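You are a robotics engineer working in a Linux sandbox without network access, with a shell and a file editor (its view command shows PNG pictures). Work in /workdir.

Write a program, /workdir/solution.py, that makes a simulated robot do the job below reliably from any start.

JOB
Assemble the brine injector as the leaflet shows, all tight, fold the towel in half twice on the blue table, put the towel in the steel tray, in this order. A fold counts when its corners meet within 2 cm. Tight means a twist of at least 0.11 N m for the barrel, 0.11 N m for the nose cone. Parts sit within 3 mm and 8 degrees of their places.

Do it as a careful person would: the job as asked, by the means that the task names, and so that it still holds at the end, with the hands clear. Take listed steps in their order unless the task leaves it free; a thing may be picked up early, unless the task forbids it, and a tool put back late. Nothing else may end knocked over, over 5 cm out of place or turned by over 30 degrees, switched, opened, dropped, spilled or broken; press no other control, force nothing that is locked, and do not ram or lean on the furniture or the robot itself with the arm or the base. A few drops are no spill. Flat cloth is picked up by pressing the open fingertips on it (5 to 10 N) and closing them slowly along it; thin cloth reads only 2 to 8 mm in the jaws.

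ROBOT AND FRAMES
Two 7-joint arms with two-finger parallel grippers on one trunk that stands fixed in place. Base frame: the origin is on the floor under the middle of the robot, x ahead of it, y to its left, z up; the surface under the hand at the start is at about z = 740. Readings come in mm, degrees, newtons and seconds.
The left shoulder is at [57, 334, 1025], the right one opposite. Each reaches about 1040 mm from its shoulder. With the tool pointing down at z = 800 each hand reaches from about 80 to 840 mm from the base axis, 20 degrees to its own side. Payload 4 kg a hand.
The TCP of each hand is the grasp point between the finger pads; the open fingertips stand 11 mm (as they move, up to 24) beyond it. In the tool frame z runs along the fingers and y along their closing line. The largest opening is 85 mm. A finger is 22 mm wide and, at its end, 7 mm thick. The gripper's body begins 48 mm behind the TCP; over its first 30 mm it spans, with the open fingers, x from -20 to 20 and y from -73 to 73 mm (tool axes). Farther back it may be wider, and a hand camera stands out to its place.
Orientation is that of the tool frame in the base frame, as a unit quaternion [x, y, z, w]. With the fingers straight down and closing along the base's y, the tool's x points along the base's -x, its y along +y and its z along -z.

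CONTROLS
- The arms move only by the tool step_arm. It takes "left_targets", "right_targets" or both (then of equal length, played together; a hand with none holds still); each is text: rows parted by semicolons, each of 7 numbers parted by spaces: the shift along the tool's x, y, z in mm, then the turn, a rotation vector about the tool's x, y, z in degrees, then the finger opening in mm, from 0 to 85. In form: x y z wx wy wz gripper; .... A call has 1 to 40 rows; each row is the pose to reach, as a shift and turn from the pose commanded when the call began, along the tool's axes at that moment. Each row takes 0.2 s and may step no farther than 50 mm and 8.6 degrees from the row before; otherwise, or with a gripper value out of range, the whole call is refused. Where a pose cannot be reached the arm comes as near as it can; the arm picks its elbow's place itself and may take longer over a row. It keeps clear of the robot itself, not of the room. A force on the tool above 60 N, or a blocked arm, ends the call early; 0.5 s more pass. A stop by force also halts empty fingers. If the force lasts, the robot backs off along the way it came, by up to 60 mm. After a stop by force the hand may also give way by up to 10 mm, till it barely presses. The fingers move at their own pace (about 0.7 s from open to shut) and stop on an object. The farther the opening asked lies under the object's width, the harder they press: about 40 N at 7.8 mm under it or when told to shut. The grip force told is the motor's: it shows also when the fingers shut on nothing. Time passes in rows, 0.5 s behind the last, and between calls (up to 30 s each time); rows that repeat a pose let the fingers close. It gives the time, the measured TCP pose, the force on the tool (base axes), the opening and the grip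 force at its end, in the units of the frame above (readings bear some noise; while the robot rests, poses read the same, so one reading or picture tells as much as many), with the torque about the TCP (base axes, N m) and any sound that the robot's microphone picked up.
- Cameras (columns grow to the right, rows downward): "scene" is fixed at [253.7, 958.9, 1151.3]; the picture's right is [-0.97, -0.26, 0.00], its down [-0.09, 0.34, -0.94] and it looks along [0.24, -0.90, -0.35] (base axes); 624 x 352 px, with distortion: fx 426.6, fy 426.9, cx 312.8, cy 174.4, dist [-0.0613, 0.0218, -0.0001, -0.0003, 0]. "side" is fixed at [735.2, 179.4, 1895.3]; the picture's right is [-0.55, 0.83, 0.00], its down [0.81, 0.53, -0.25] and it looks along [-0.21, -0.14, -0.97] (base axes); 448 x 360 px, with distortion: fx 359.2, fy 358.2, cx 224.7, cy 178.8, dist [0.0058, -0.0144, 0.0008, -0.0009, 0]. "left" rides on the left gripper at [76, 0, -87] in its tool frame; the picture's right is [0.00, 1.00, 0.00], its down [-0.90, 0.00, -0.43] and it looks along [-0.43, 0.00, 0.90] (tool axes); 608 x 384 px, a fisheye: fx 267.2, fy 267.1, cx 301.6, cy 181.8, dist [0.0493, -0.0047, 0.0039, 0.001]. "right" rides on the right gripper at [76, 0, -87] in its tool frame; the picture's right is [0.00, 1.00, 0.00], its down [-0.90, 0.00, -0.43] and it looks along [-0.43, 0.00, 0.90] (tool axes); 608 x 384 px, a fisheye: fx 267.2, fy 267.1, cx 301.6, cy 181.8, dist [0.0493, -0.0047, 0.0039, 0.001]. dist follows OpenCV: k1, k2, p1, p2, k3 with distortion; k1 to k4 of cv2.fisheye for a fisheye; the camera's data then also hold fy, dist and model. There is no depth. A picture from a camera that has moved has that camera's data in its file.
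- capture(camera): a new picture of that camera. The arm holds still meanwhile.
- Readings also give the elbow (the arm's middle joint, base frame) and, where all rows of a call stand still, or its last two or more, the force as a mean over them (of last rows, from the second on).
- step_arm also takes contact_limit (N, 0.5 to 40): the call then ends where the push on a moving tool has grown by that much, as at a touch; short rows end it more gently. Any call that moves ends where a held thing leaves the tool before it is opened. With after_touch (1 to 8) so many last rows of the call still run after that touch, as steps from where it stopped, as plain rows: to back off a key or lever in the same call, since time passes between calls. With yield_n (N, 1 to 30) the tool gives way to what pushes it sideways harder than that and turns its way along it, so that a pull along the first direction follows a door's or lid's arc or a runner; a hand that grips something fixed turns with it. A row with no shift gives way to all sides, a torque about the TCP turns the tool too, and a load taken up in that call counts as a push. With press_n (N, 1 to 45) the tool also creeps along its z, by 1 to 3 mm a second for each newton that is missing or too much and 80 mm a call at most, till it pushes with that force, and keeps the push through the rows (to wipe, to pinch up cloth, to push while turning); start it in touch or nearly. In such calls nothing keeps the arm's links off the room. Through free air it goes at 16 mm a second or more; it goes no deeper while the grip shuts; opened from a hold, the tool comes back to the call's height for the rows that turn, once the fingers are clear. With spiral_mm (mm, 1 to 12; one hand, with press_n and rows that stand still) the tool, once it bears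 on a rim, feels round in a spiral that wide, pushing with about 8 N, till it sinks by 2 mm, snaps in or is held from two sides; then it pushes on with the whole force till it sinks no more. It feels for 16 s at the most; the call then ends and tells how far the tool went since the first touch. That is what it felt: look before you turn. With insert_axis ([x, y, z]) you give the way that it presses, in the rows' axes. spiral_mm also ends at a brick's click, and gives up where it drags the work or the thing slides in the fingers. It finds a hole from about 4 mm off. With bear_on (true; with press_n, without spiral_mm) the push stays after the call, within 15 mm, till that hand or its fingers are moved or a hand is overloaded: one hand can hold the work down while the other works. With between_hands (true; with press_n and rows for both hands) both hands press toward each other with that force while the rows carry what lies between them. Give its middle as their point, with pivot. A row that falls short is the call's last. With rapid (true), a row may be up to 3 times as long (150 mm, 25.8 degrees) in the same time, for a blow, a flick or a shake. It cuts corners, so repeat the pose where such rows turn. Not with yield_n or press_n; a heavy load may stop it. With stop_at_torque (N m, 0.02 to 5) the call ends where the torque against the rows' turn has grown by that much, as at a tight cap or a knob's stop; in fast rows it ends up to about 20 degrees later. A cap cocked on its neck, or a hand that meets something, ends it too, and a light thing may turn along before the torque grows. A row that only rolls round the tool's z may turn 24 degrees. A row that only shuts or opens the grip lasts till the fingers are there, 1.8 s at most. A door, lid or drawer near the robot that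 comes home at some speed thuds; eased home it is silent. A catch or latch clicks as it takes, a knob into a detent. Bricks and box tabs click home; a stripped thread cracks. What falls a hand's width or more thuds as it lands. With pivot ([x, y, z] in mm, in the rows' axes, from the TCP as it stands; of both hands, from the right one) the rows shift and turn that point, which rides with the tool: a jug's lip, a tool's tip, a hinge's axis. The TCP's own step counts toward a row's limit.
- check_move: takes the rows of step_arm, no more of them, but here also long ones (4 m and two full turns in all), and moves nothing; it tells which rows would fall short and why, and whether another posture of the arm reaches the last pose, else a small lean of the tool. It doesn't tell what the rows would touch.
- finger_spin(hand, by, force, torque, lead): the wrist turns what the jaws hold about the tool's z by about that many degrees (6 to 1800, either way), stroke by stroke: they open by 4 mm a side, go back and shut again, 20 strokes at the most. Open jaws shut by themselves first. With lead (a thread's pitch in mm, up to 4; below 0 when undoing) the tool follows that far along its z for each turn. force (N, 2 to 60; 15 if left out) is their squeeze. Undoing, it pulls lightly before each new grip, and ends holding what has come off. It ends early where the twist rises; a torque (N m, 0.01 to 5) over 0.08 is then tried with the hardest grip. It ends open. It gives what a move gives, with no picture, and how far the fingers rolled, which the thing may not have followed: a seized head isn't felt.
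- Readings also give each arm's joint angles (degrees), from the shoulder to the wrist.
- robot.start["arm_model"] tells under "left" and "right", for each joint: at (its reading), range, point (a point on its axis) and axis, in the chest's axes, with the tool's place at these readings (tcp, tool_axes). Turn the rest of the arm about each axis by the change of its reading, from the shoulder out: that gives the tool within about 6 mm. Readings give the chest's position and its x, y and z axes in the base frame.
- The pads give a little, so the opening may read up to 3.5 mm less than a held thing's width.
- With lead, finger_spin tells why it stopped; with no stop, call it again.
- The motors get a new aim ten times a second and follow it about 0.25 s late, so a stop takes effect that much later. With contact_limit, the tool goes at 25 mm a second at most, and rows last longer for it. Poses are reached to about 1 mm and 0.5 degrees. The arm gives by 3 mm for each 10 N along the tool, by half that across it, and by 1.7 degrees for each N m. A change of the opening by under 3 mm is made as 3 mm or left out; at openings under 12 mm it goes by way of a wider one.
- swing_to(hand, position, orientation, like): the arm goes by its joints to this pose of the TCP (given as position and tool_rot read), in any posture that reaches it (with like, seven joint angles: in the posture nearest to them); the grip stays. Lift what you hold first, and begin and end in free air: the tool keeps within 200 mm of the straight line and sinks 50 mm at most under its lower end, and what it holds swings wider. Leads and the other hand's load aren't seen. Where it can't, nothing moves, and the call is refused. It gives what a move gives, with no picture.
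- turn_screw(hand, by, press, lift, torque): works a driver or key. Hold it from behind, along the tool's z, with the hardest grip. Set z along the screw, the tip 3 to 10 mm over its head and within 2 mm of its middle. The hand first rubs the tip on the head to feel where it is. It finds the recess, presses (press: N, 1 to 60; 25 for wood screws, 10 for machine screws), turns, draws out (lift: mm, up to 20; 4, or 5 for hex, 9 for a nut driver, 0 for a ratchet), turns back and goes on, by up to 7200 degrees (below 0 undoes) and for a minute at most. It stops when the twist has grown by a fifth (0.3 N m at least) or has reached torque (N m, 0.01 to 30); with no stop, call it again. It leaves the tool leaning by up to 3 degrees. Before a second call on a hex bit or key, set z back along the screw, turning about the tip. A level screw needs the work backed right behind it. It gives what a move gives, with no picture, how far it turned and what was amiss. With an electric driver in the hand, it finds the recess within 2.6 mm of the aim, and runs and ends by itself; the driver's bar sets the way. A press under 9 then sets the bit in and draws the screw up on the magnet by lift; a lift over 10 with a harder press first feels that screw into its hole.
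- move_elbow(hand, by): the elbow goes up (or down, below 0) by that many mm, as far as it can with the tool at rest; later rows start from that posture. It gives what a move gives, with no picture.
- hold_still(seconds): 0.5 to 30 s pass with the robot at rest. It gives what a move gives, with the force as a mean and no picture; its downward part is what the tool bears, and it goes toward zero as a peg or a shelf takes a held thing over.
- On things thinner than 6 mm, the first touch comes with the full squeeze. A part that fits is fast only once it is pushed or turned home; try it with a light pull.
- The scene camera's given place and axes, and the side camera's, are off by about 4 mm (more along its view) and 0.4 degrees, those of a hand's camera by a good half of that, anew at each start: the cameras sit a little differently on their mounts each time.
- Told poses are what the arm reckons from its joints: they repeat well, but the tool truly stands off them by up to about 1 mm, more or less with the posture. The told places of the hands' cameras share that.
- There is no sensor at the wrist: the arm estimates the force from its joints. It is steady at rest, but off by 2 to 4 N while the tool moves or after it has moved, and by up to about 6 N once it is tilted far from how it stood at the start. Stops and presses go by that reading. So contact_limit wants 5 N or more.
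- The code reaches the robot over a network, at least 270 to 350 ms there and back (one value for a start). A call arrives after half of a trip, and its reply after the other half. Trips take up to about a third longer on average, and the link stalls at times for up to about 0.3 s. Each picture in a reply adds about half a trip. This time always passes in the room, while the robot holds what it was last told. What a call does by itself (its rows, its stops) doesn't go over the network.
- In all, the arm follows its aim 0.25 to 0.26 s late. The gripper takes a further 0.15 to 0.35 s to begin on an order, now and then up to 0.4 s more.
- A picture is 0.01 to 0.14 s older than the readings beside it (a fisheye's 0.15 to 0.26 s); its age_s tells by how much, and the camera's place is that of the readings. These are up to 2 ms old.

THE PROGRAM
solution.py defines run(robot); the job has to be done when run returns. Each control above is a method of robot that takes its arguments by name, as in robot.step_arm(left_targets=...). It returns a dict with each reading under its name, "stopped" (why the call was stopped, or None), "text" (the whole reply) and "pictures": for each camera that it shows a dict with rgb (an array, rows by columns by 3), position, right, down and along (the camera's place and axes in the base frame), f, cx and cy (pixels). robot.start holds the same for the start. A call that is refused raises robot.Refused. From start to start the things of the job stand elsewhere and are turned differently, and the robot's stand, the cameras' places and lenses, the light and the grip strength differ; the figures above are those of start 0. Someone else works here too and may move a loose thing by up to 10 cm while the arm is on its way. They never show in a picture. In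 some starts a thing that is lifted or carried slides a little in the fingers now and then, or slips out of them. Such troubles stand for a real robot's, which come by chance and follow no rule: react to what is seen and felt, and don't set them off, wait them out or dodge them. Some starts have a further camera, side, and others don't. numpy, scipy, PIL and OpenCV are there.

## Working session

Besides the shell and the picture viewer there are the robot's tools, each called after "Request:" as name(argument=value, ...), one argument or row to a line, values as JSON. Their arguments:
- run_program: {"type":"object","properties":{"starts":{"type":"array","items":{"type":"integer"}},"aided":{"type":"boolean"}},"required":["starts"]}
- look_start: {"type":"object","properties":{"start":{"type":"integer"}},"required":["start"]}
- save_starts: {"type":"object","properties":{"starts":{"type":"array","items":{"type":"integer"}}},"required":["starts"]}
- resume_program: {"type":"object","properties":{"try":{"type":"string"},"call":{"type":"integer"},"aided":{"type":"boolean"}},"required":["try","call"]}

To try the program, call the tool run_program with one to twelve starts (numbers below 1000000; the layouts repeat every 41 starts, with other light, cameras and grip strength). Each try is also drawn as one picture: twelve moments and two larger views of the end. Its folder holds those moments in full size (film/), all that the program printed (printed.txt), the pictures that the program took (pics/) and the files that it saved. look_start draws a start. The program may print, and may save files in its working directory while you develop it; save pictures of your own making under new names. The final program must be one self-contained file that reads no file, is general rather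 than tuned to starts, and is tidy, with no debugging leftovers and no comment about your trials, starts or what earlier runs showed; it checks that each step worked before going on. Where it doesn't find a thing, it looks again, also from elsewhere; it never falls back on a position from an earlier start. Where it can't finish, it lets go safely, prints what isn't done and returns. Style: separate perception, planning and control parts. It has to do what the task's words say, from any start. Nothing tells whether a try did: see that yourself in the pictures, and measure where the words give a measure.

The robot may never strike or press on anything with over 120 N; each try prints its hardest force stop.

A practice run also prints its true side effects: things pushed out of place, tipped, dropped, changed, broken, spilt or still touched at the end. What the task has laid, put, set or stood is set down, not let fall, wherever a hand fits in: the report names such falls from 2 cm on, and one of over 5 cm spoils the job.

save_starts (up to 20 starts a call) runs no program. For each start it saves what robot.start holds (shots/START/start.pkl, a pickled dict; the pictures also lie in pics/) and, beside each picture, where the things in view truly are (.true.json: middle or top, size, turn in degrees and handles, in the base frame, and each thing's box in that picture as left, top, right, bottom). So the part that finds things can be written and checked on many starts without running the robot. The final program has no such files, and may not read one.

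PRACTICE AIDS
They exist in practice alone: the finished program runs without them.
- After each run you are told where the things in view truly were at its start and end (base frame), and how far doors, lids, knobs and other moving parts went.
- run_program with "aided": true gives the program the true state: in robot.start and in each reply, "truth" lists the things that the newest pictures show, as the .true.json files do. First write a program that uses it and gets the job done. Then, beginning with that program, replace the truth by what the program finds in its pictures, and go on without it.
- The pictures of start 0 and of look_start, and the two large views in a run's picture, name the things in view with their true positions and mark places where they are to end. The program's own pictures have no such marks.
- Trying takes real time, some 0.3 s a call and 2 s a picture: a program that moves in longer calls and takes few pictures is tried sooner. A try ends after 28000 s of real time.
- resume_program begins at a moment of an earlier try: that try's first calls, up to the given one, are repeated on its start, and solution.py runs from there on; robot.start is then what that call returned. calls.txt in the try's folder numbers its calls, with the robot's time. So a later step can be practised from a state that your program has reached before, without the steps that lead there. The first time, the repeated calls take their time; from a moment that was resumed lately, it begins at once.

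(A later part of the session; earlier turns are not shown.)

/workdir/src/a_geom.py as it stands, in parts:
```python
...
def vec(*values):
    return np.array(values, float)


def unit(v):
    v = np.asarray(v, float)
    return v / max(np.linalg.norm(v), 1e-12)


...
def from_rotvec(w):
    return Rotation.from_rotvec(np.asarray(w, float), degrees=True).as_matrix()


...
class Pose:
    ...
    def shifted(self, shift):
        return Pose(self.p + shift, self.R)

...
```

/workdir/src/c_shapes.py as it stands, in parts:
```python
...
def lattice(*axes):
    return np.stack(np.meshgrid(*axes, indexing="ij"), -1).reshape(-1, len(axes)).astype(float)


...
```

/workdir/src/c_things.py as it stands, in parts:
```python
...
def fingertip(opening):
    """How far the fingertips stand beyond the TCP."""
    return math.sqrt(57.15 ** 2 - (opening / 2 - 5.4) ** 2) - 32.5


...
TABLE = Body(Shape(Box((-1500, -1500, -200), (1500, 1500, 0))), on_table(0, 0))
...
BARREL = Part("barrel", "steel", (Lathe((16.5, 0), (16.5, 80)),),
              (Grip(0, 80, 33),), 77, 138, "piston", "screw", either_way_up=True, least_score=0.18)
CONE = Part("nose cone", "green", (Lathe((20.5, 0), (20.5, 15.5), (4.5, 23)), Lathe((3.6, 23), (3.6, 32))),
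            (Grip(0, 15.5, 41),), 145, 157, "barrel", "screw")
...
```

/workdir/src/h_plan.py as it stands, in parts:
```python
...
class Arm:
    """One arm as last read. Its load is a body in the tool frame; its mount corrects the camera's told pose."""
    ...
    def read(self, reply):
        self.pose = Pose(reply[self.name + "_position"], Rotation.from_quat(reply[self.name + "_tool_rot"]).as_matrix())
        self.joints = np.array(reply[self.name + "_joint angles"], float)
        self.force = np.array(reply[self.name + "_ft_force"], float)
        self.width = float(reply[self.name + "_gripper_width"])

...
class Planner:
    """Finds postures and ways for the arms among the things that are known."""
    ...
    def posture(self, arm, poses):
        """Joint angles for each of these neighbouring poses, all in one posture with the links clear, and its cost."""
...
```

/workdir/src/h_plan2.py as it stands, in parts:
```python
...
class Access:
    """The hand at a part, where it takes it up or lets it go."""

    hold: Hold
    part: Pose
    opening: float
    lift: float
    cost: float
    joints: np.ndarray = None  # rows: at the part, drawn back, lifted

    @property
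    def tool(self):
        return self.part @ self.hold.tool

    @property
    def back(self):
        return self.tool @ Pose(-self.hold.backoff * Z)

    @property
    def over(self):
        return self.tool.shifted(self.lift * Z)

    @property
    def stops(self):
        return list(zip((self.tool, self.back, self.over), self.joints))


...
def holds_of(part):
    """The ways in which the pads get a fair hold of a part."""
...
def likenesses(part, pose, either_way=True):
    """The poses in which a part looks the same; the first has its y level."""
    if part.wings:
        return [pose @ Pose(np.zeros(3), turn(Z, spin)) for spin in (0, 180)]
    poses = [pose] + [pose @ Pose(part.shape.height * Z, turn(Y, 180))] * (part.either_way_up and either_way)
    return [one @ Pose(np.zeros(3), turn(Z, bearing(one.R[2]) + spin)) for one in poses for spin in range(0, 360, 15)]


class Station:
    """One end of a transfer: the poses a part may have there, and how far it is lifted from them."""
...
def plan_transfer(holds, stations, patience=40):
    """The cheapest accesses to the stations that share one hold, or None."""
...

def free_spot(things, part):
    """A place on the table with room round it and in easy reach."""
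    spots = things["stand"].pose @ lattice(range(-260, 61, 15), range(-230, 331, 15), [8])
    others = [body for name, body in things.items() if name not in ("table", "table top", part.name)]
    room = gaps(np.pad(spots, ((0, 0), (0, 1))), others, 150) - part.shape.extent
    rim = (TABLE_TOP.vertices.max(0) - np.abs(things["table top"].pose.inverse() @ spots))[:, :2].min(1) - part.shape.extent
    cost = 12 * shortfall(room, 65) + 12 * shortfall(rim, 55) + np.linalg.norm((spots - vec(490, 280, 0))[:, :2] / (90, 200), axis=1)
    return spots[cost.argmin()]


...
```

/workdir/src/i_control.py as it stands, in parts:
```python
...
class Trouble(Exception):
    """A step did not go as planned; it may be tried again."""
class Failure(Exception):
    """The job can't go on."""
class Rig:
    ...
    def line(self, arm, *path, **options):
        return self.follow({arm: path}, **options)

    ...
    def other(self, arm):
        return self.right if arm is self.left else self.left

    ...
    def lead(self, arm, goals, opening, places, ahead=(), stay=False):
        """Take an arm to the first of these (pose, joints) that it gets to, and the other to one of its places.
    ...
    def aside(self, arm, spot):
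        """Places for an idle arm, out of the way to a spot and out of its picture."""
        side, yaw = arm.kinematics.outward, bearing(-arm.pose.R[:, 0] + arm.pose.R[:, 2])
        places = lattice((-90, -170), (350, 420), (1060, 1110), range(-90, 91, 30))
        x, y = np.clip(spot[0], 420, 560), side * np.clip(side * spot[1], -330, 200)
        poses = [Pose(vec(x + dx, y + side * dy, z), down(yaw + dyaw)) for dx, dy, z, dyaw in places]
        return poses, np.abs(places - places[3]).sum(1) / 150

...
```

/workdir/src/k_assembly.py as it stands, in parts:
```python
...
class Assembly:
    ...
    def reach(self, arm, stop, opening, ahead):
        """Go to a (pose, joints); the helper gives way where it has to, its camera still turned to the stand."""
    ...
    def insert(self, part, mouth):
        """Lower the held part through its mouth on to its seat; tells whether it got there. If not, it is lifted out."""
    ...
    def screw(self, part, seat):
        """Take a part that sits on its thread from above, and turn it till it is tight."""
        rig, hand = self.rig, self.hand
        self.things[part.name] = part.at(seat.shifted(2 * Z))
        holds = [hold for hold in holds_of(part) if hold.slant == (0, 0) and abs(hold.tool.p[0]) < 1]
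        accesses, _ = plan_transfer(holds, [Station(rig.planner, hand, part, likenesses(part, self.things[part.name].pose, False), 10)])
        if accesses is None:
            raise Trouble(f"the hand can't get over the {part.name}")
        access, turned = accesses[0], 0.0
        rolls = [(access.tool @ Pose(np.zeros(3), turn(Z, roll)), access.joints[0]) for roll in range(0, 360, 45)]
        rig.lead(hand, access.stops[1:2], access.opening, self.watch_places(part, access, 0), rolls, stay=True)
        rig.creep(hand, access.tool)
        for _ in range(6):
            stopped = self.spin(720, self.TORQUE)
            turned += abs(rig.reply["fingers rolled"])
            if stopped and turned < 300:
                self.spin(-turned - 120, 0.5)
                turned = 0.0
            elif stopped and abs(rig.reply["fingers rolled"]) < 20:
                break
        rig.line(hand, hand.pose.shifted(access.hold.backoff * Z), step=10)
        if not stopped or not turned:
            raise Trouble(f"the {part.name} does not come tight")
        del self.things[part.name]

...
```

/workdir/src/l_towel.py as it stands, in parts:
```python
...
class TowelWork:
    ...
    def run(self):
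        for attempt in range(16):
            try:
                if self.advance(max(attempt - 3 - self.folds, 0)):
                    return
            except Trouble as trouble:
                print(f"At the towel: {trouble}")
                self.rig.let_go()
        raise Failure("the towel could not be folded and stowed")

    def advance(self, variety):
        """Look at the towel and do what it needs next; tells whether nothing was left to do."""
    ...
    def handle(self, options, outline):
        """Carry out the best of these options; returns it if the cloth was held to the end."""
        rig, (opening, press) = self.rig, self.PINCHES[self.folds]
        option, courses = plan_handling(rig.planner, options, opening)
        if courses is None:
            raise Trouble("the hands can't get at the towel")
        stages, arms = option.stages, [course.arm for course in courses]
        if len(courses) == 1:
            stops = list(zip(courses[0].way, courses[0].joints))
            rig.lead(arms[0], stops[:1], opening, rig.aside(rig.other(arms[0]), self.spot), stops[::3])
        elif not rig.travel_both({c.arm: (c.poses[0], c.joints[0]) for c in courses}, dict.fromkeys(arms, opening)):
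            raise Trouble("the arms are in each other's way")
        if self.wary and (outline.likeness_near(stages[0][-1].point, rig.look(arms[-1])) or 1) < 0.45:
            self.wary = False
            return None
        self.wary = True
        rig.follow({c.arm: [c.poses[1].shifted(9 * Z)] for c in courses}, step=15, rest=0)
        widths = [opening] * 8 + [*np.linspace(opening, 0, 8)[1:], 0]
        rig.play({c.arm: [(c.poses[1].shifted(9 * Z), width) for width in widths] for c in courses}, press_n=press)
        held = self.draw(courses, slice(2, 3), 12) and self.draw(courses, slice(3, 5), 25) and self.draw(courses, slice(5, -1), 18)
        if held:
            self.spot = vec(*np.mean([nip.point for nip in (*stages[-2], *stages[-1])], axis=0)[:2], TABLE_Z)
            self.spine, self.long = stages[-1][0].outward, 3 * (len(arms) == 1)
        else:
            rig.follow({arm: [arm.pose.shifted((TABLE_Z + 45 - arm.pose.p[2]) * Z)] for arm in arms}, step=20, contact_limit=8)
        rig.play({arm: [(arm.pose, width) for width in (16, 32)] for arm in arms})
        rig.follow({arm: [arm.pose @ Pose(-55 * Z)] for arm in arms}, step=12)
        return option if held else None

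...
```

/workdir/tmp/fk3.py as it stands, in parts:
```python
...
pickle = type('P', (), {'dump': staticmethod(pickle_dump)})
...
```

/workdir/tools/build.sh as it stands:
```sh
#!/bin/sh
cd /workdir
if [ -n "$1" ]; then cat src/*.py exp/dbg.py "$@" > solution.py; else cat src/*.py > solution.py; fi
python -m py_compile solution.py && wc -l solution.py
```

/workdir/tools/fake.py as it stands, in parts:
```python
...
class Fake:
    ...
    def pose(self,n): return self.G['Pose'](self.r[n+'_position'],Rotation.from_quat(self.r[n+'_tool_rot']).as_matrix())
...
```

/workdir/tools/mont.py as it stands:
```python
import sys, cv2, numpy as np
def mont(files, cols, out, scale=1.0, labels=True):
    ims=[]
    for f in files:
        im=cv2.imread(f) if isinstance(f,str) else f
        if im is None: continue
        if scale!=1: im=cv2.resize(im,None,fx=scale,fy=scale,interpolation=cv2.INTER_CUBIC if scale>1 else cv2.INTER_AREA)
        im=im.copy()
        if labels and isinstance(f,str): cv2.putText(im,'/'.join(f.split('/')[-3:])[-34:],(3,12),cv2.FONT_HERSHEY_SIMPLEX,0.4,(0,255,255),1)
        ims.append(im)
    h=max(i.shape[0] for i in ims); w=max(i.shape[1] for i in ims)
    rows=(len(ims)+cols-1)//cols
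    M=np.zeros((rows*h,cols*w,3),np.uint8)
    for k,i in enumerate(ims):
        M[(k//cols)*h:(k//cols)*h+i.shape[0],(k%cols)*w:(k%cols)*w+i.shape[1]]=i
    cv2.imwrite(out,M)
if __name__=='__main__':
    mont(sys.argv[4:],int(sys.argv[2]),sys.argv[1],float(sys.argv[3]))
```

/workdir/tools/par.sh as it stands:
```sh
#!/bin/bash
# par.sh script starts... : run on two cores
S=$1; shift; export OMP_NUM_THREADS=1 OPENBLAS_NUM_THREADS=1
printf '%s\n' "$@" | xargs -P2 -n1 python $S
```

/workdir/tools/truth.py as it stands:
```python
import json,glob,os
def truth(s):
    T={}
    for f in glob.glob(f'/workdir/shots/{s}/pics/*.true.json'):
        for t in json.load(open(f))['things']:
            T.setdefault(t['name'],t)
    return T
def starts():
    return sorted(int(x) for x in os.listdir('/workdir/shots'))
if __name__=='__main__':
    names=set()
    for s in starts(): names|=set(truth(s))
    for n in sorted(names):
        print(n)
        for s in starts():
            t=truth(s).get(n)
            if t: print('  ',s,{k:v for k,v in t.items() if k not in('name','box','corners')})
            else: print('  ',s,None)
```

```bash
cd /workdir; python - <<'E'
import re
p='src/i_control.py'; s=open(p).read()
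s=s.replace("places = lattice((-90, -170), (350, 420), (1060, 1110), range(-90, 91, 30))","places = lattice((-90, -170, -260), (350, 420, 500), (1060, 1110), range(-90, 91, 30))")
open(p,'w').write(s)
p='src/l_towel.py'; s=open(p).read()
s=s.replace("""            stops = list(zip(courses[0].way, courses[0].joints))
            rig.lead(arms[0], stops[:1], opening, rig.aside(rig.other(arms[0]), self.spot), stops[::3])
""","""            stops, idle = list(zip(courses[0].way, courses[0].joints)), rig.other(arms[0])
            nearest = max((pose.p for pose in courses[0].way), key=lambda point: idle.kinematics.outward * point[1])
            rig.lead(arms[0], stops[:1], opening, rig.aside(idle, nearest), stops[::3])
""")
s=s.replace("""        for attempt in range(16):
            try:
                if self.advance(max(attempt - 3 - self.folds, 0)):
                    return
            except Trouble as trouble:
                print(f"At the towel: {trouble}")
""","""        setbacks = 0
        for attempt in range(16):
            try:
                if self.advance(max(attempt - 3 - self.folds, 0) + 3 * setbacks):
                    return
            except Trouble as trouble:
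                print(f"At the towel: {trouble}")
                setbacks += 1
""")
open(p,'w').write(s)
E
cat tmp/fk2.py; cat src/g_towel.py; grep -n "STARTS" -A3 exp/e6.py | head -20
```

```text
CLOTH={}
def render(pic,F):
    if not CLOTH: return pic["rgb"]
    v=View(pic); px=np.stack(np.meshgrid(np.arange(608),np.arange(384)),-1); P=v.on_level(px,742); q=CLOTH['pose'].inverse()@P; L,W=CLOTH['size']
    im=np.zeros((384,608,3))+v.table_colour; white=v.table_colour/TABLE_BLUE*0.85
    inside=(np.abs(q[...,0])<L/2)&(np.abs(q[...,1])<W/2)
    if CLOTH['cut']: inside&=(q[...,0]+q[...,1]<CLOTH['cut'])
    st=(np.abs((q[...,:2]+(L/2,W/2))%37.5-18.75)<4).any(-1)
    im[inside]=white; im[inside&st]=white*(0.85,0.3,0.3)
    return np.clip(im,0,255).astype(np.uint8)
_h=TowelWork.handle
def _handle(self,options,outline):
    n=self.folds
    r=_h(self,options,outline)
    if r:
        size=[(300,300),(150,300),(150,150)][n+r.folding]
        CLOTH.update(pose=on_table(*self.spot[:2],bearing(self.spine)),size=size,cut=0)
    return r
TowelWork.handle=_handle
def opening_scene(robot):
    robot = Spy(robot); rig = robot.rig = Rig(robot); T=TRUTH; th=rig.things; t = np.array(T['blue table']['top'])
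    [rig.view(a, robot.start['pictures'][a.name]) for a in rig.arms]
    th['table top'] = Body(TABLE_TOP, Pose(t)); th['stand'] = Body(STAND, Pose(t + [-50, 245, 0]), colour='white')
    th['tray']=Body(TRAY,on_table(*T['tray'].get('top',T['tray'].get('centre'))[:2],T['tray']['yaw']))
    l=T.get('leaflet',{'yaw':-90,'centre':t+[150,80,0]}); R=turn(Z,wrap(l['yaw']+90,180)); th['leaflet']=Body(LEAFLET,Pose(vec(*l['centre'][:2],740)-R@vec(96,0,0),R@LEAFLET_LEAN))
    rig.things['injector'] = Body(Shape(Lathe((22, 70), (22, 240)), Box((-8, -40, 70), (8, 40, 85)), Lathe((8, 12), (8, 52), at=(-52, 0))), rig.things['stand'].pose)
    CLOTH.update(pose=on_table(*T['towel']['centre'][:2],37*SEED),size=(220,220),cut=(-10,-120)[SEED%2])
    th['towel']=Body(Shape(Box((-130,-130,0),(130,130,70))),on_table(*T['towel']['centre'][:2]))
    return robot,rig


# ---------------------------------------------------------------------------
# Perception: the towel
# ---------------------------------------------------------------------------

TOWEL_SIDE, TOWEL_CELL = 300.0, 37.5


@dataclasses.dataclass(eq=False)
class Corner:
    """A corner of the towel. Its two hems leave it along sides[0] and sides[1], anticlockwise and clockwise."""

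    point: np.ndarray
    sides: np.ndarray
    index: int
    score: float


@dataclasses.dataclass(eq=False)
class Hem:
    """A stretch of an outline, and the corner or None at each end."""

    indices: np.ndarray
    length: float
    ends: tuple


class Outline:
    """The towel's outline in one view, laid on the table's plane and run through anticlockwise."""

    STEP = 1.5

    def __init__(self, view, things, centre, reach=330.0):
        self.view, self.level = view, TABLE_Z + 2
        self.points, self.bends, self.corners, self.area = np.zeros((0, 3)), [], [], 0.0
        grid = np.stack(np.meshgrid(*[np.arange(-reach, reach, self.STEP)] * 2, [0], indexing="ij"), -1)[:, :, 0]
        grid += vec(*centre[:2], self.level)
        others = [body for name, body in things.items() if name not in ("table", "table top", "towel", "tray")]
        self.open = np.float32(view.without(*others).open_to_view & ~view.silhouette(others, 1))
        self.top = things["table top"]
        stripes, white = self.value("stripe", grid), self.value("white", grid)
        before_tray = sample(np.float32(view.silhouette([things["tray"]], 5)), view.project(grid)) > 0
        cloth = np.where(before_tray, cv2.morphologyEx(stripes, cv2.MORPH_CLOSE, disc(18)),
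                         cv2.GaussianBlur(self.value("cloth", grid), (0, 0), 1.0)) > 0.5
        cloth = cv2.morphologyEx(np.uint8(cloth & self.in_view(grid)), cv2.MORPH_OPEN, disc(2))
        count, labels = cv2.connectedComponents(cloth)
        striped = ndimage.sum(np.minimum(*(cv2.blur(layer, (17, 17)) for layer in (stripes, white))), labels, range(count))
        if count < 2 or striped[1:].max() < 150:
            return
        contour = max(cv2.findContours(np.uint8(labels == 1 + striped[1:].argmax()), cv2.RETR_EXTERNAL, cv2.CHAIN_APPROX_NONE)[0], key=len)
        self.area = cv2.contourArea(contour) * self.STEP ** 2
        self.trace(grid[contour[:, 0, 1], contour[:, 0, 0]])
        self.find_hems()
        self.find_corners()

    def value(self, colour, points):
        return sample(self.view.likeness(colour), self.view.project(points))

    def in_view(self, points):
        return (sample(self.open, self.view.project(points)) > 0.9) & (self.top.distance(points) < 4)

    def trace(self, ring):
        """Lay evenly spaced points on the edge of the cloth."""
        ring = ring[::-1] if np.cross(ring, np.roll(ring, -1, 0))[:, 2].sum() < 0 else ring
        for settle in (True, False):
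            ring = ndimage.gaussian_filter1d(ring, 1.5, axis=0, mode="wrap")
            run = np.append(0, np.cumsum(np.linalg.norm(np.roll(ring, -1, 0) - ring, axis=1)))
            ring = np.stack([np.interp(np.arange(0, run[-1], self.STEP), run, np.append(k, k[0])) for k in ring.T], 1)
            self.normals = np.cross(units(ndimage.gaussian_filter1d(ring, 3, axis=0, order=1, mode="wrap")), Z)
            if settle:
                inside = self.value("cloth", ring[:, None] + self.normals[:, None] * np.linspace(-3.5, 3.5, 15)[:, None])
                ring = ring + self.normals * (7.5 * inside.mean(1) - 3.75)[:, None]
        self.points = ring
        self.free = self.in_view(ring[:, None] + 7 * self.normals[:, None])[:, 0]

    def find_hems(self):
        """Along a hem a stripe runs half a cell inside the edge."""
        depths = np.arange(2, 36.0)
        band = self.value("stripe", self.points[:, None] - self.normals[:, None] * depths[:, None])
        band = ndimage.uniform_filter(band, (int(24 / self.STEP), 3), mode=("wrap", "nearest"))
        contrast = band[:, 11:22] - np.maximum(band[:, 2:13], band[:, 20:31])
        self.hem = (contrast.max(1) > 0.3) & self.free

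    def stretch(self, index, way, start, end):
        """Indices of the outline's points from start to end millimetres along it."""
        return (index + way * np.arange(int(start / self.STEP), int(end / self.STEP) + 1)) % len(self.points)

    def side(self, indices):
        """A point on the line through these points, and its direction."""
        points = self.points[indices]
        direction = np.linalg.svd(points - points.mean(0))[2][0]
        return points.mean(0), direction * np.sign(direction @ (points[-1] - points[0]))

    def find_corners(self):
        near, far = int(6 / self.STEP), int(30 / self.STEP)
        ahead, behind = (np.roll(self.points, -k * far, 0) - np.roll(self.points, -k * near, 0) for k in (1, -1))
        bend = ndimage.gaussian_filter1d(signed_angles(-behind, ahead, Z), 2, mode="wrap")
        for index in np.flatnonzero((bend == ndimage.maximum_filter1d(bend, far, mode="wrap")) & (bend > 50) & (bend < 135)):
            arms = [self.stretch(index, way, 6, 33) for way in (1, -1)]
            (p, a), (q, b) = (self.side(arm) for arm in arms)
            if self.free[np.concatenate(arms)].mean() > 0.75 and np.cross(a, b)[2] > 0.6:
                point = p + a * np.cross(q - p, b)[2] / np.cross(a, b)[2]
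                self.corners.append(Corner(point, np.array([a, b]), index, self.corner_score(point, a, b)))
        self.bends = sorted(self.corners, key=lambda corner: -corner.score)
        self.corners = [corner for corner in self.bends if corner.score > 0.7]

    def corner_score(self, point, a, b):
        """How well the stripes near a bend of the outline match those at a corner of the towel."""
        cells = lattice(*[np.arange(3, 40, 1.5)] * 2)
        pattern = under(np.abs(cells - TOWEL_CELL / 2).min(1), 4.2, 2)
        scales = lattice(*[(0.8, 0.9, 1.0, 1.1)] * 2)
        seen = self.value("stripe", point + (scales[:, None] * cells) @ np.array([a, b]))
        return float(max(np.corrcoef(pattern, row + 1e-3 * cells[:, 0] / 40)[0, 1] for row in seen))

    def hems(self):
        """The stretches of the outline that are one hem each."""
        count = len(self.points)
        bent = np.abs(signed_angles(*(np.roll(self.normals, k * int(12 / self.STEP), 0) for k in (1, -1)), Z)) > 55
        good = self.hem.copy()
        for corner in self.corners:
            good[self.stretch(corner.index, 1, -35, 35)], bent[self.stretch(corner.index, 1, -30, 30)] = True, False
        bridge = int(18 / self.STEP) | 1
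        good = ndimage.minimum_filter1d(ndimage.maximum_filter1d(good, bridge, mode="wrap"), bridge, mode="wrap") & ~bent
        at = {corner.index: corner for corner in self.corners}
        good[list(at)] = False
        breaks = np.flatnonzero(~good)
        return [Hem(np.arange(a, b + 1) % count, (b - a) * self.STEP, (at.get(a), at.get(b % count)))
                for a, b in zip(breaks, np.append(breaks[1:], breaks[:1] + count)) if (b - a) * self.STEP > 30]

    def between_stripes(self, index):
        """The index nearest to this one that lies midway between two stripes that cross the hem."""
        indices = self.stretch(index, 1, -TOWEL_CELL, TOWEL_CELL)
        depths = vec(5, 8, 11, 28, 32, 36)[:, None]
        redness = self.value("stripe", self.points[indices, None] - self.normals[indices, None] * depths).mean(1)
        places = np.linspace(-1, 1, len(indices))
        phase = np.angle(-((redness - redness.mean()) * np.exp(2j * np.pi * places)).sum())
        return (index + round(phase / (2 * np.pi) * TOWEL_CELL / self.STEP)) % len(self.points)

    def hem_middles(self):
        """The middle of each hem that lies open that far from a corner, and the hem's direction; found by its stripes."""
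        middles = []
        for hem in self.hems():
            anchors = [(corner, way) for corner, way in zip(hem.ends, (1, -1)) if corner]
            if anchors and hem.length > TOWEL_SIDE / 2 + 22:
                corner, way = max(anchors, key=lambda anchor: anchor[0].score)
                index = corner.index
                for _ in range(4):
                    index = self.between_stripes(index + way * int(TOWEL_CELL / self.STEP))
                run = self.points[index] - corner.point
                if abs(norm(run) - TOWEL_SIDE / 2) < 17:
                    middles.append((self.points[index], way * unit(run)))
        return middles

    def rectangle(self):
        """The rectangle that fits best: its pose (x along it), its length and width, and the outline's share on it."""
        yaw = np.angle(((self.normals[:, 0] + 1j * self.normals[:, 1]) ** 4).sum(), deg=True) / 4
        ways = np.array([heading(yaw + 90 * i) for i in range(4)])
        reaches = np.array([np.median(self.points[np.argsort(self.normals @ way)[-len(self.points) // 7:]] @ way) for way in ways])
        sizes, middle = reaches[:2] + reaches[2:], (reaches[:2] - reaches[2:]) / 2 @ ways[:2]
        share = (np.abs((self.points @ ways.T - reaches).max(1)) < 10).mean()
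        return on_table(*middle[:2], yaw + 90 * sizes.argmax()), sizes.max(), sizes.min(), share

    def shows_folds(self, count):
        """Whether this is the outline of a towel that is folded in half once, or twice."""
        _, length, width, share = self.rectangle()
        return abs(length - TOWEL_SIDE / count + 6) < 24 and abs(width - TOWEL_SIDE / 2 + 6) < 24 and share > 0.75

    def lies_in(self, tray):
        return (np.abs(tray.pose.inverse() @ self.points) < TRAY.vertices.max(0) + 3).all(1).mean() > 0.97

    def body(self, height):
        (x, y), sizes, yaw = cv2.minAreaRect(np.float32(self.points[:, :2]))
        return Body(Shape(Box(vec(*sizes, 0) / -2, vec(*sizes, 2 * height) / 2)), on_table(x, y, yaw))

    def likeness_near(self, point, view):
        """How well a later view agrees with this one round a point (1 at best), or None where it shows too little."""
        spots = vec(*point[:2], self.level) + lattice(*[np.arange(-51, 52, 3.0)] * 2, [0])[None]
        seen = self.in_view(spots) & (sample(np.float32(view.open_to_view), view.project(spots)) > 0.9)
        if seen.sum() < 150:
            return None

        def pattern(view, spots):
            layers = np.array([sample(view.likeness(colour), view.project(spots))[seen] for colour in ("stripe", "cloth")])
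            return unit((layers - layers.mean(1, keepdims=True)).ravel())

        before = pattern(self.view, spots)
        return max(before @ pattern(view, spots + shift) for shift in lattice(*[(-6, -3, 0, 3, 6)] * 2, [0]))
63:        s = min(STARTS, key=lambda k: norm(np.array(STARTS[k]) - TRUTH['towel']['centre'][:2]))
64-        opening, inset = VARIANTS[s]; side = 22; log('START', s, opening, inset)
65-        place = PLACE[0] = free_square(th); log('place', place)
66-        corners = None
--
106:STARTS = {0: [558.0, -160.0], 1: [441.0, -77.0], 2: [525.0, -96.0], 3: [508.0, -124.0], 5: [469.0, -171.0], 7: [587.0, 17.0], 10: [586.0, -155.0], 12: [354.0, -110.0]}
```

```bash
cd /workdir; tools/build.sh exp/e8.py tmp/fk3.py; time tools/par.sh tools/fake.py 0 2 3 4 5 6 7 8 9 10 2>&1 | tail -30
```

```text
2931 solution.py
2 sim 741 cpu 39.8 swings 0 []
0 sim 783 cpu 44.5 swings 13 []
3 sim 733 cpu 38.6 swings 0 []
4 sim 755 cpu 46.0 swings 0 []
5 sim 703 cpu 33.1 swings 2 []
6 sim 875 cpu 49.4 swings 10 []
7 sim 795 cpu 41.1 swings 4 []
8 sim 750 cpu 38.4 swings 4 []
At the nose cone: the hand can't get over the nose cone
At the nose cone: the hand can't get over the nose cone
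At the nose cone: the hand can't get over the nose cone
At the nose cone: the hand can't get over the nose cone
At the nose cone: the hand can't get over the nose cone
At the nose cone: the hand can't get over the nose cone
At the nose cone: the hand can't get over the nose cone
At the nose cone: the hand can't get over the nose cone
At the nose cone: the hand can't get over the nose cone
At the nose cone: the hand can't get over the nose cone
FAIL Failure: the nose cone could not be fitted
FAKE: out of reach left [ 723.7  193.5 1068.3]
9 sim 841 cpu 43.8 swings 8 ["PRINT At the nose cone: the hand can't get over the nose cone", "PRINT At the nose cone: the hand can't get over the nose cone", "PRINT At the nose cone: the hand can't get over the nose cone", "PRINT At the nose cone: the hand can't get over the nose cone", "PRINT At the nose cone: the hand can't get over the nose cone", "PRINT At the nose cone: the hand can't get over the nose cone", "PRINT At the nose cone: the hand can't get over the nose cone", "PRINT At the nose cone: the hand can't get over the nose cone", "PRINT At the nose cone: the hand can't get over the nose cone", "PRINT At the nose cone: the hand can't get over the nose cone", 'Failure: the nose cone could not be fitted', 'PRINT FAIL Failure: the nose cone could not be fitted']
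10 sim 776 cpu 44.8 swings 2 []
real	3m45.644s
user	6m52.131s
sys	0m8.196s
```

```bash
cd /workdir; cat src/b_kin.py; grep -n "stand" tmp/fake/9/log.txt | head -3; python - <<'E'
import sys; sys.path.insert(0,'tools')
from truth import truth
import pickle, numpy as np
for s in range(41):
    t=truth(s); st=pickle.load(open(f'shots/{s}/start.pkl','rb'))
    top=np.array(t['blue table']['top']) if 'blue table' in t else None
    print(s, top is not None and (top+[-50,245,0])[:2], st['chest position'], end=' | ')
E
```

```text
def turns(axes, angles):
    """Rotation matrices for arrays of unit axes and angles."""
    return Rotation.from_rotvec(axes * np.asarray(angles, float)[..., None], degrees=True).as_matrix()


def signed_angles(a, b, axis):
    return np.degrees(np.arctan2((np.cross(a, b) * axis).sum(-1), (a * b).sum(-1)))


def units(v):
    return v / np.maximum(np.linalg.norm(v, axis=-1, keepdims=True), 1e-9)


class Kinematics:
    """One arm: shoulder, elbow and wrist, with the elbow free to swivel."""

    SWIVELS = np.arange(-100.0, 101.0, 5.0)

    def __init__(self, start, name):
        model = start["arm_model"][name]
        chest = Pose(start["chest position"], Rotation.from_matrix(np.array(start["chest axes"]).T).as_matrix())
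        self.at = np.array(model["at"], float)
        self.limits = np.array(model["range"], float)
        self.points = chest @ model["point"]
        self.axes = units(np.array(model["axis"], float) @ chest.R.T)
        self.tool = chest @ Pose(model["tcp"], Rotation.from_matrix(np.array(model["tool_axes"]).T).as_matrix())
        shoulder, elbow, wrist = self.points[[1, 3, 5]]
        self.shoulder = vec(*self.points[0, :2], shoulder[2])
        self.outward = np.sign(shoulder[1])
        self.upper, self.fore, self.hand = norm(elbow - shoulder), norm(wrist - elbow), norm(self.tool.p - wrist)
        links = [Z, unit(elbow - shoulder), unit(wrist - elbow), self.tool.R[:, 2]]
        self.senses = np.ones(7)
        self.senses[::2] = [np.sign(self.axes[2 * i] @ links[i]) for i in range(4)]
        bends = np.sign(self.at[1::2])
        self.senses[1::2] = bends * [np.sign(self.axes[2 * i + 1] @ np.cross(links[i], links[i + 1])) for i in range(3)]
        self.zero = np.zeros(7)
        self.zero = self.at - self._angles(*(v[None] for v in links[1:3]), self.tool.R[None], bends)[0]

    def _angles(self, upper, fore, R, bends):
        """Joint angles from the directions of the links and the way (1 or -1) that shoulder, elbow and wrist bend."""
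        links = [Z, upper, fore, R[..., 2] + 0 * fore]
        hinges = [bend * units(np.cross(*pair)) for bend, pair in zip(bends, itertools.pairwise(links))]
        hand = links[3]
        angles = [signed_angles(Y, hinges[0], Z), signed_angles(Z, upper, hinges[0]),
                  signed_angles(hinges[0], hinges[1], upper), signed_angles(upper, fore, hinges[1]),
                  signed_angles(hinges[1], hinges[2], fore), signed_angles(fore, hand, hinges[2]),
                  signed_angles(hinges[2], R[..., 1], hand)]
        return wrap(np.stack(angles, -1) * self.senses + self.zero)

    def forward(self, joints):
        """Tool positions, tool orientations and the (shoulder, elbow, wrist) points for rows of joint angles."""
        joints = np.atleast_2d(joints)
        R, p = np.tile(np.eye(3), (len(joints), 1, 1)), np.zeros((len(joints), 3))
        skeleton = []
        for i in range(7):
            if i % 2:
                skeleton.append(R @ self.points[i] + p)
            step = turns(self.axes[i], joints[:, i] - self.at[i])
            p = p + np.einsum("nij,nj->ni", R, self.points[i] - step @ self.points[i])
            R = R @ step
        return R @ self.tool.p + p, R @ self.tool.R, np.stack(skeleton, 1)

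    def postures(self, poses):
        """For each pose, the joint angles of all swivels and both wrist flips, and what each costs (inf: no such)."""
        R = np.array([pose.R for pose in poses])[:, None]
        reach = np.array([pose.p for pose in poses]) - self.hand * R[:, 0, :, 2] - self.shoulder
        span = np.linalg.norm(reach, axis=-1, keepdims=True)
        along = reach / span
        aside = units(np.cross(Z, along))
        above = np.cross(along, aside)
        lead = (self.upper ** 2 - self.fore ** 2 + span ** 2) / (2 * span)
        radius = np.sqrt(np.maximum(self.upper ** 2 - lead ** 2, 1.0))
        swivel = np.radians(self.SWIVELS)[None, :, None]
        elbow = (lead * along)[:, None] + radius[:, None] * (
            np.cos(swivel) * above[:, None] + np.sin(swivel) * self.outward * aside[:, None])
        upper, fore = units(elbow), units(reach[:, None] - elbow)
        joints = np.concatenate([self._angles(upper, fore, R, (1, 1, flip)) for flip in (1, -1)], 1)
        room = np.minimum(joints - self.limits[:, 0], self.limits[:, 1] - joints)
        cost = (np.maximum(1 - (room - 3) / vec(25, 20, 25, 25, 35, 14, 25), 0) ** 2).sum(-1) * 3
        cost += ((np.tile(self.SWIVELS, 2) - 15) / 45) ** 2
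        cost += 3 * np.maximum(1 - np.abs(joints[..., 5]) / 30, 0) ** 2 + 2.5 * (joints[..., 5] < 0)
        cost += 2 * np.maximum(1 - joints[..., 1] / 15, 0) ** 2
        cost[(room.min(-1) < 3) | (span > self.upper + self.fore - 4)] = np.inf
        return joints, cost
4:FURN [('table top', [780.0, -75.0], 1.0), ('stand', [730.0, 170.0], 1.0), ('board', [654.0, 333.0], 1.0), ('tray', [627.0, -426.0], 1.0), ('leaflet', [834.0, 5.0], 1.0)]
25:SURVEY t=17 stand [715.  170.  781.2] [0. 0. 1.] -
0 [630. 170.] [0.1, 0.0, 1024.9] | 1 [580. 170.] [-0.1, -0.2, 1024.9] | 2 [630. 170.] [0.1, -0.1, 1024.8] | 3 [580. 170.] [-0.2, -0.2, 1024.8] | 4 [580. 220.] [-0.0, 0.2, 1024.8] | 5 [530. 120.] [-0.1, 0.0, 1024.8] | 6 [680. 220.] [-0.2, 0.1, 1024.6] | 7 [680. 270.] [-0.1, 0.1, 1024.8] | 8 [630. 220.] [0.0, -0.1, 1024.7] | 9 [730. 170.] [0.1, 0.1, 1024.8] | 10 [680. 170.] [0.1, -0.0, 1024.9] | 11 [630. 120.] [-0.0, 0.0, 1024.8] | 12 [480. 170.] [-0.1, -0.1, 1024.8] | 13 [530. 120.] [-0.0, -0.0, 1024.6] | 14 [580. 170.] [-0.0, 0.0, 1024.7] | 15 [580. 120.] [0.0, 0.2, 1024.8] | 16 [580. 270.] [-0.1, 0.2, 1024.9] | 17 [680. 270.] [-0.1, -0.1, 1024.7] | 18 [630. 220.] [0.1, 0.0, 1024.8] | 19 [630. 270.] [0.0, -0.1, 1024.8] | 20 [630. 120.] [0.1, -0.0, 1025.0] | 21 False [0.0, 0.0, 1024.9] | 22 [680. 170.] [0.1, -0.1, 1024.6] | 23 [630. 220.] [-0.0, 0.2, 1024.8] | 24 [580. 270.] [-0.1, -0.1, 1024.8] | 25 [580. 270.] [0.1, 0.1, 1024.8] | 26 [680. 270.] [-0.0, -0.1, 1024.9] | 27 [630. 170.] [-0.0, 0.1, 1024.9] | 28 [680. 320.] [0.2, -0.0, 1024.8] | 29 [730. 170.] [-0.2, 0.1, 1024.9] | 30 [580. 220.] [-0.0, 0.0, 1024.9] | 31 [630. 220.] [-0.1, 0.0, 1024.9] | 32 [680. 170.] [-0.1, -0.0, 1024.8] | 33 [580. 170.] [0.1, 0.1, 1024.7] | 34 [530. 170.] [-0.0, 0.1, 1024.8] | 35 [630. 220.] [-0.1,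 -0.1, 1024.7] | 36 [630. 320.] [-0.0, 0.1, 1024.6] | 37 [580. 270.] [0.1, -0.1, 1024.9] | 38 [630. 170.] [-0.0, 0.0, 1024.9] | 39 [580. 220.] [-0.2, -0.0, 1024.9] | 40 [680. 170.] [0.0, 0.0, 1024.8] | 
```

```bash
cd /workdir; python - <<'E'
p='src/h_plan2.py'; s=open(p).read()
s=s.replace("""    joints: np.ndarray = None  # rows: at the part, drawn back, lifted

""","""    joints: np.ndarray = None  # rows: at the part, drawn back, lifted
    lean: tuple = (0, 0, 0)  # of the hand once it is drawn back

""")
s=s.replace("""        return self.tool @ Pose(-self.hold.backoff * Z)
""","""        return (self.tool @ Pose(-self.hold.backoff * Z)).turned(from_rotvec(self.lean))
""")
s=s.replace('''def free_spot(things, part):''','''def plan_spin(planner, arm, part, pose):
    """The access from straight above to a part on its thread, or None. Leaning as it rises spares the arm's reach."""
    hold = min((hold for hold in holds_of(part) if hold.slant == (0, 0) and abs(hold.tool.p[0]) < 1), key=lambda hold: hold.cost)
    lean = 7 * unit(np.cross(Z, arm.kinematics.shoulder - pose.p))
    accesses = [Access(hold, spun, hold.width + 16, 10, 0, lean=lean) for spun in likenesses(part, pose, False)]
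    for access in accesses:
        access.joints, access.cost = planner.posture(arm, [access.tool, access.back, access.over])
    return min((access for access in accesses if access.joints is not None), key=lambda access: access.cost, default=None)


def free_spot(things, part):''')
open(p,'w').write(s)
p='src/k_assembly.py'; s=open(p).read()
s=s.replace("""        holds = [hold for hold in holds_of(part) if hold.slant == (0, 0) and abs(hold.tool.p[0]) < 1]
        accesses, _ = plan_transfer(holds, [Station(rig.planner, hand, part, likenesses(part, self.things[part.name].pose, False), 10)])
        if accesses is None:
            raise Trouble(f"the hand can't get over the {part.name}")
        access, turned = accesses[0], 0.0
""","""        access, turned = plan_spin(rig.planner, hand, part, self.things[part.name].pose), 0.0
        if access is None:
            raise Failure(f"the hand can't get over the {part.name}")
""")
s=s.replace("""        rig.line(hand, hand.pose.shifted(access.hold.backoff * Z), step=10)
""","""        rig.line(hand, hand.pose.shifted(access.hold.backoff * Z).turned(from_rotvec(access.lean)), step=10)
""")
open(p,'w').write(s)
E
cat > tmp/q8.py <<'E'
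import sys; sys.path.insert(0,'/workdir/tools')
from common import *
import pickle
st=pickle.load(open('/workdir/shots/9/start.pkl','rb'))
for part in (BARREL,CONE):
    h=min((hold for hold in holds_of(part) if hold.slant == (0, 0) and abs(hold.tool.p[0]) < 1), key=lambda hold: hold.cost)
    print(part.name,h.tool.p,h.backoff,fingertip(h.width))
    for xy in ((730,170),(730,120),(480,170),(480,320),(680,320)):
        a=Arm(st,'left'); pl=Planner([a],{'table':TABLE})
        r=plan_spin(pl,a,part,Pose(vec(*xy,740+part.seat+2)))
        print(xy, r and (r.cost, r.joints.round()[:2].tolist()))
print(a.kinematics.limits)
E
head -20 tools/common.py; python tmp/q8.py; grep -n "finger_spin" -B3 -A2 runs/006_start0/log.txt | cut -c1-260 | head -40
```

```text
import sys,glob,pickle,json,os,time
sys.path.insert(0,'/workdir/src'); sys.path.insert(0,'/workdir/tools')
for _f in sorted(glob.glob('/workdir/src/*.py')): exec(compile(open(_f).read(),_f,'exec'))
from mont import mont
from truth import truth,starts
np.set_printoptions(precision=2,suppress=True,linewidth=170)
I=Pose(np.zeros(3))
def tool(v,n): return Pose(v.state[n+'_position'],Rotation.from_quat(v.state[n+'_tool_rot']).as_matrix())
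def loadv(f,mount=None):
    d=pickle.load(open(f,'rb')); cam=os.path.basename(f).split('_')[1]
    v=View(d['pic'],d.get('table',{}).get(cam)); v.state=d['state']; v.data=d; v.file=f; v.cam=cam; v.told=v.pose
    v.truth={{'steel tray':'tray'}.get(t['name'],t['name']):t for t in d.get('truth') or []}
    if mount is None and 'mounts' in d: mount=Pose(*d['mounts'][cam])
    if mount is not None: v.pose=v.pose@mount
    v.hiding=[Body(hand_shape(v.state[n+'_gripper_width']),tool(v,n)) for n in('left','right')]
    return v
def files(run,s,tag='*',cam='*'): return sorted(glob.glob('/workdir/runs/%03d_start%d/v*_%s_%s.pkl'%(run,s,cam,tag.replace(' ','-'))))
def runstarts(run): return sorted(int(d.split('start')[1]) for d in glob.glob('/workdir/runs/%03d_start*'%run))
def start_views(s,run=None):
    st=pickle.load(open(f'/workdir/shots/{s}/start.pkl' if run is None else '/workdir/runs/%03d_start%d/start.pkl'%(run,s),'rb'))
barrel [ 0.    0.   75.56] 52.99999999999999 23.56168477668148
(730, 170) (0.043690550489848386, [[11.0, 64.0, -14.0, 29.0, 15.0, 88.0, 133.0], [9.0, 55.0, -15.0, 40.0, 15.0, 79.0, 132.0]])
(730, 120) (0.8713619019126334, [[16.0, 68.0, -13.0, 19.0, 15.0, 93.0, -79.0], [14.0, 58.0, -15.0, 34.0, 15.0, 83.0, -81.0]])
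(480, 170) (0.0, [[3.0, 31.0, -26.0, 98.0, 18.0, 54.0, 144.0], [-3.0, 24.0, -33.0, 101.0, 18.0, 53.0, 144.0]])
(480, 320) (0.0, [[-19.0, 29.0, -28.0, 104.0, 18.0, 52.0, 133.0], [-28.0, 21.0, -38.0, 106.0, 18.0, 51.0, 132.0]])
(680, 320) (0.0, [[-6.0, 51.0, -16.0, 57.0, 15.0, 73.0, 142.0], [-8.0, 44.0, -18.0, 63.0, 16.0, 68.0, 141.0]])
nose cone [ 0.    0.   20.12] 59.5 22.61907564536982
(730, 170) (0.1395038334789556, [[11.0, 64.0, -14.0, 27.0, 15.0, 90.0, 134.0], [10.0, 55.0, -15.0, 37.0, 15.0, 83.0, 132.0]])
(730, 120) (1.4695077180021674, [[17.0, 69.0, -13.0, 16.0, 15.0, 96.0, -79.0], [15.0, 58.0, -14.0, 30.0, 15.0, 86.0, -81.0]])
(480, 170) (0.0, [[3.0, 30.0, -26.0, 97.0, 17.0, 56.0, 145.0], [-4.0, 23.0, -34.0, 99.0, 17.0, 56.0, 145.0]])
(480, 320) (0.0, [[-20.0, 28.0, -29.0, 103.0, 17.0, 54.0, 133.0], [-29.0, 20.0, -40.0, 104.0, 17.0, 55.0, 133.0]])
(680, 320) (0.0, [[-6.0, 51.0, -16.0, 56.0, 15.0, 75.0, 142.0], [-7.0, 43.0, -18.0, 61.0, 16.0, 71.0, 141.0]])
[[-175.  175.]
 [-126.  126.]
 [-175.  175.]
 [   2.  145.]
 [-175.  175.]
 [-117.  117.]
 [-175.  175.]]
323-  #247 swing_to t=656.2 l [550.8 226.7 886.4] F[-0.4  0.  -1.2] w46.4  stops so far: 2, the hardest at 64 N dq 1
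324-  #248 step_arm t=657.3 l [550.8 226.8 886.7] F[-0.3 -0.1 -1.3] w46.4  left joints allow a turn about the tool's z of: [70.0, -360.0] stops so far: 2, the hardest at 64 N 
325-  #249 step_arm t=661.1 l [551.  226.8 834. ] F[0.1 0.2 0. ] w46.4 {'contact_limit': 6} left joints allow a turn about the tool's z of: [70.0, -360.0] stops so far: 2, the hardest at 64 N 
326:  #250 finger_spin t=682.1 l [554.2 227.7 832.8] F[ 0.7 -0.4 -0.2] w0.0 {'by': 720, 'force': 15, 'torque': 0.16, 'lead': 2} stops so far: 2, the hardest at 64 N fingers rolled: 50.0 strokes: 1 stopped: the grip shut on nothing 
327-SPIN  50.0
328-strokes: 1
329-stopped: the grip shut on nothing [14.7 39.5  5.9 91.7 -6.1 49.1 28.9]
330-  #251 v073_right_barrel-screw.pkl
331-[521.0, 177.0, 757.0] t90 y149 z[736.0, 777.0]
332:  #252 finger_spin t=684.9 l [554.2 227.7 832.8] F[ 0.7 -0.4 -0.3] w0.0 {'by': 720, 'force': 15, 'torque': 0.16, 'lead': 2} stops so far: 2, the hardest at 64 N fingers rolled: 0.0 strokes: 0 stopped: the jaws are shut, and hold nothing 
333-SPIN es: 0
334-stopped: the jaws are shut, and hold nothing [14.7 39.5  5.9 91.7 -6.1 49.1 28.9]
335-  #253 v074_right_barrel-screw.pkl
336-[521.0, 177.0, 757.0] t90 y149 z[736.0, 777.0]
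337:  #254 finger_spin t=687.7 l [554.2 227.7 832.8] F[ 0.7 -0.4 -0.3] w0.0 {'by': 720, 'force': 15, 'torque': 0.16, 'lead': 2} stops so far: 2, the hardest at 64 N fingers rolled: 0.0 strokes: 0 stopped: the jaws are shut, and hold nothing 
338-SPIN es: 0
339-stopped: the jaws are shut, and hold nothing [14.7 39.5  5.9 91.7 -6.1 49.1 28.9]
340-  #255 v075_right_barrel-screw.pkl
341-[521.0, 177.0, 757.0] t90 y149 z[736.0, 777.0]
342:  #256 finger_spin t=690.4 l [554.2 227.7 832.8] F[ 0.7 -0.4 -0.3] w0.0 {'by': 720, 'force': 15, 'torque': 0.16, 'lead': 2} stops so far: 2, the hardest at 64 N fingers rolled: 0.0 strokes: 0 stopped: the jaws are shut, and hold nothing 
343-SPIN es: 0
344-stopped: the jaws are shut, and hold nothing [14.7 39.5  5.9 91.7 -6.1 49.1 28.9]
345-  #257 v076_right_barrel-screw.pkl
346-[521.0, 177.0, 757.0] t90 y149 z[736.0, 777.0]
347:  #258 finger_spin t=693.2 l [554.2 227.7 832.8] F[ 0.7 -0.4 -0.3] w0.0 {'by': 720, 'force': 15, 'torque': 0.16, 'lead': 2} stops so far: 2, the hardest at 64 N fingers rolled: 0.0 strokes: 0 stopped: the jaws are shut, and hold nothing 
348-SPIN es: 0
349-stopped: the jaws are shut, and hold nothing [14.7 39.5  5.9 91.7 -6.1 49.1 28.9]
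```

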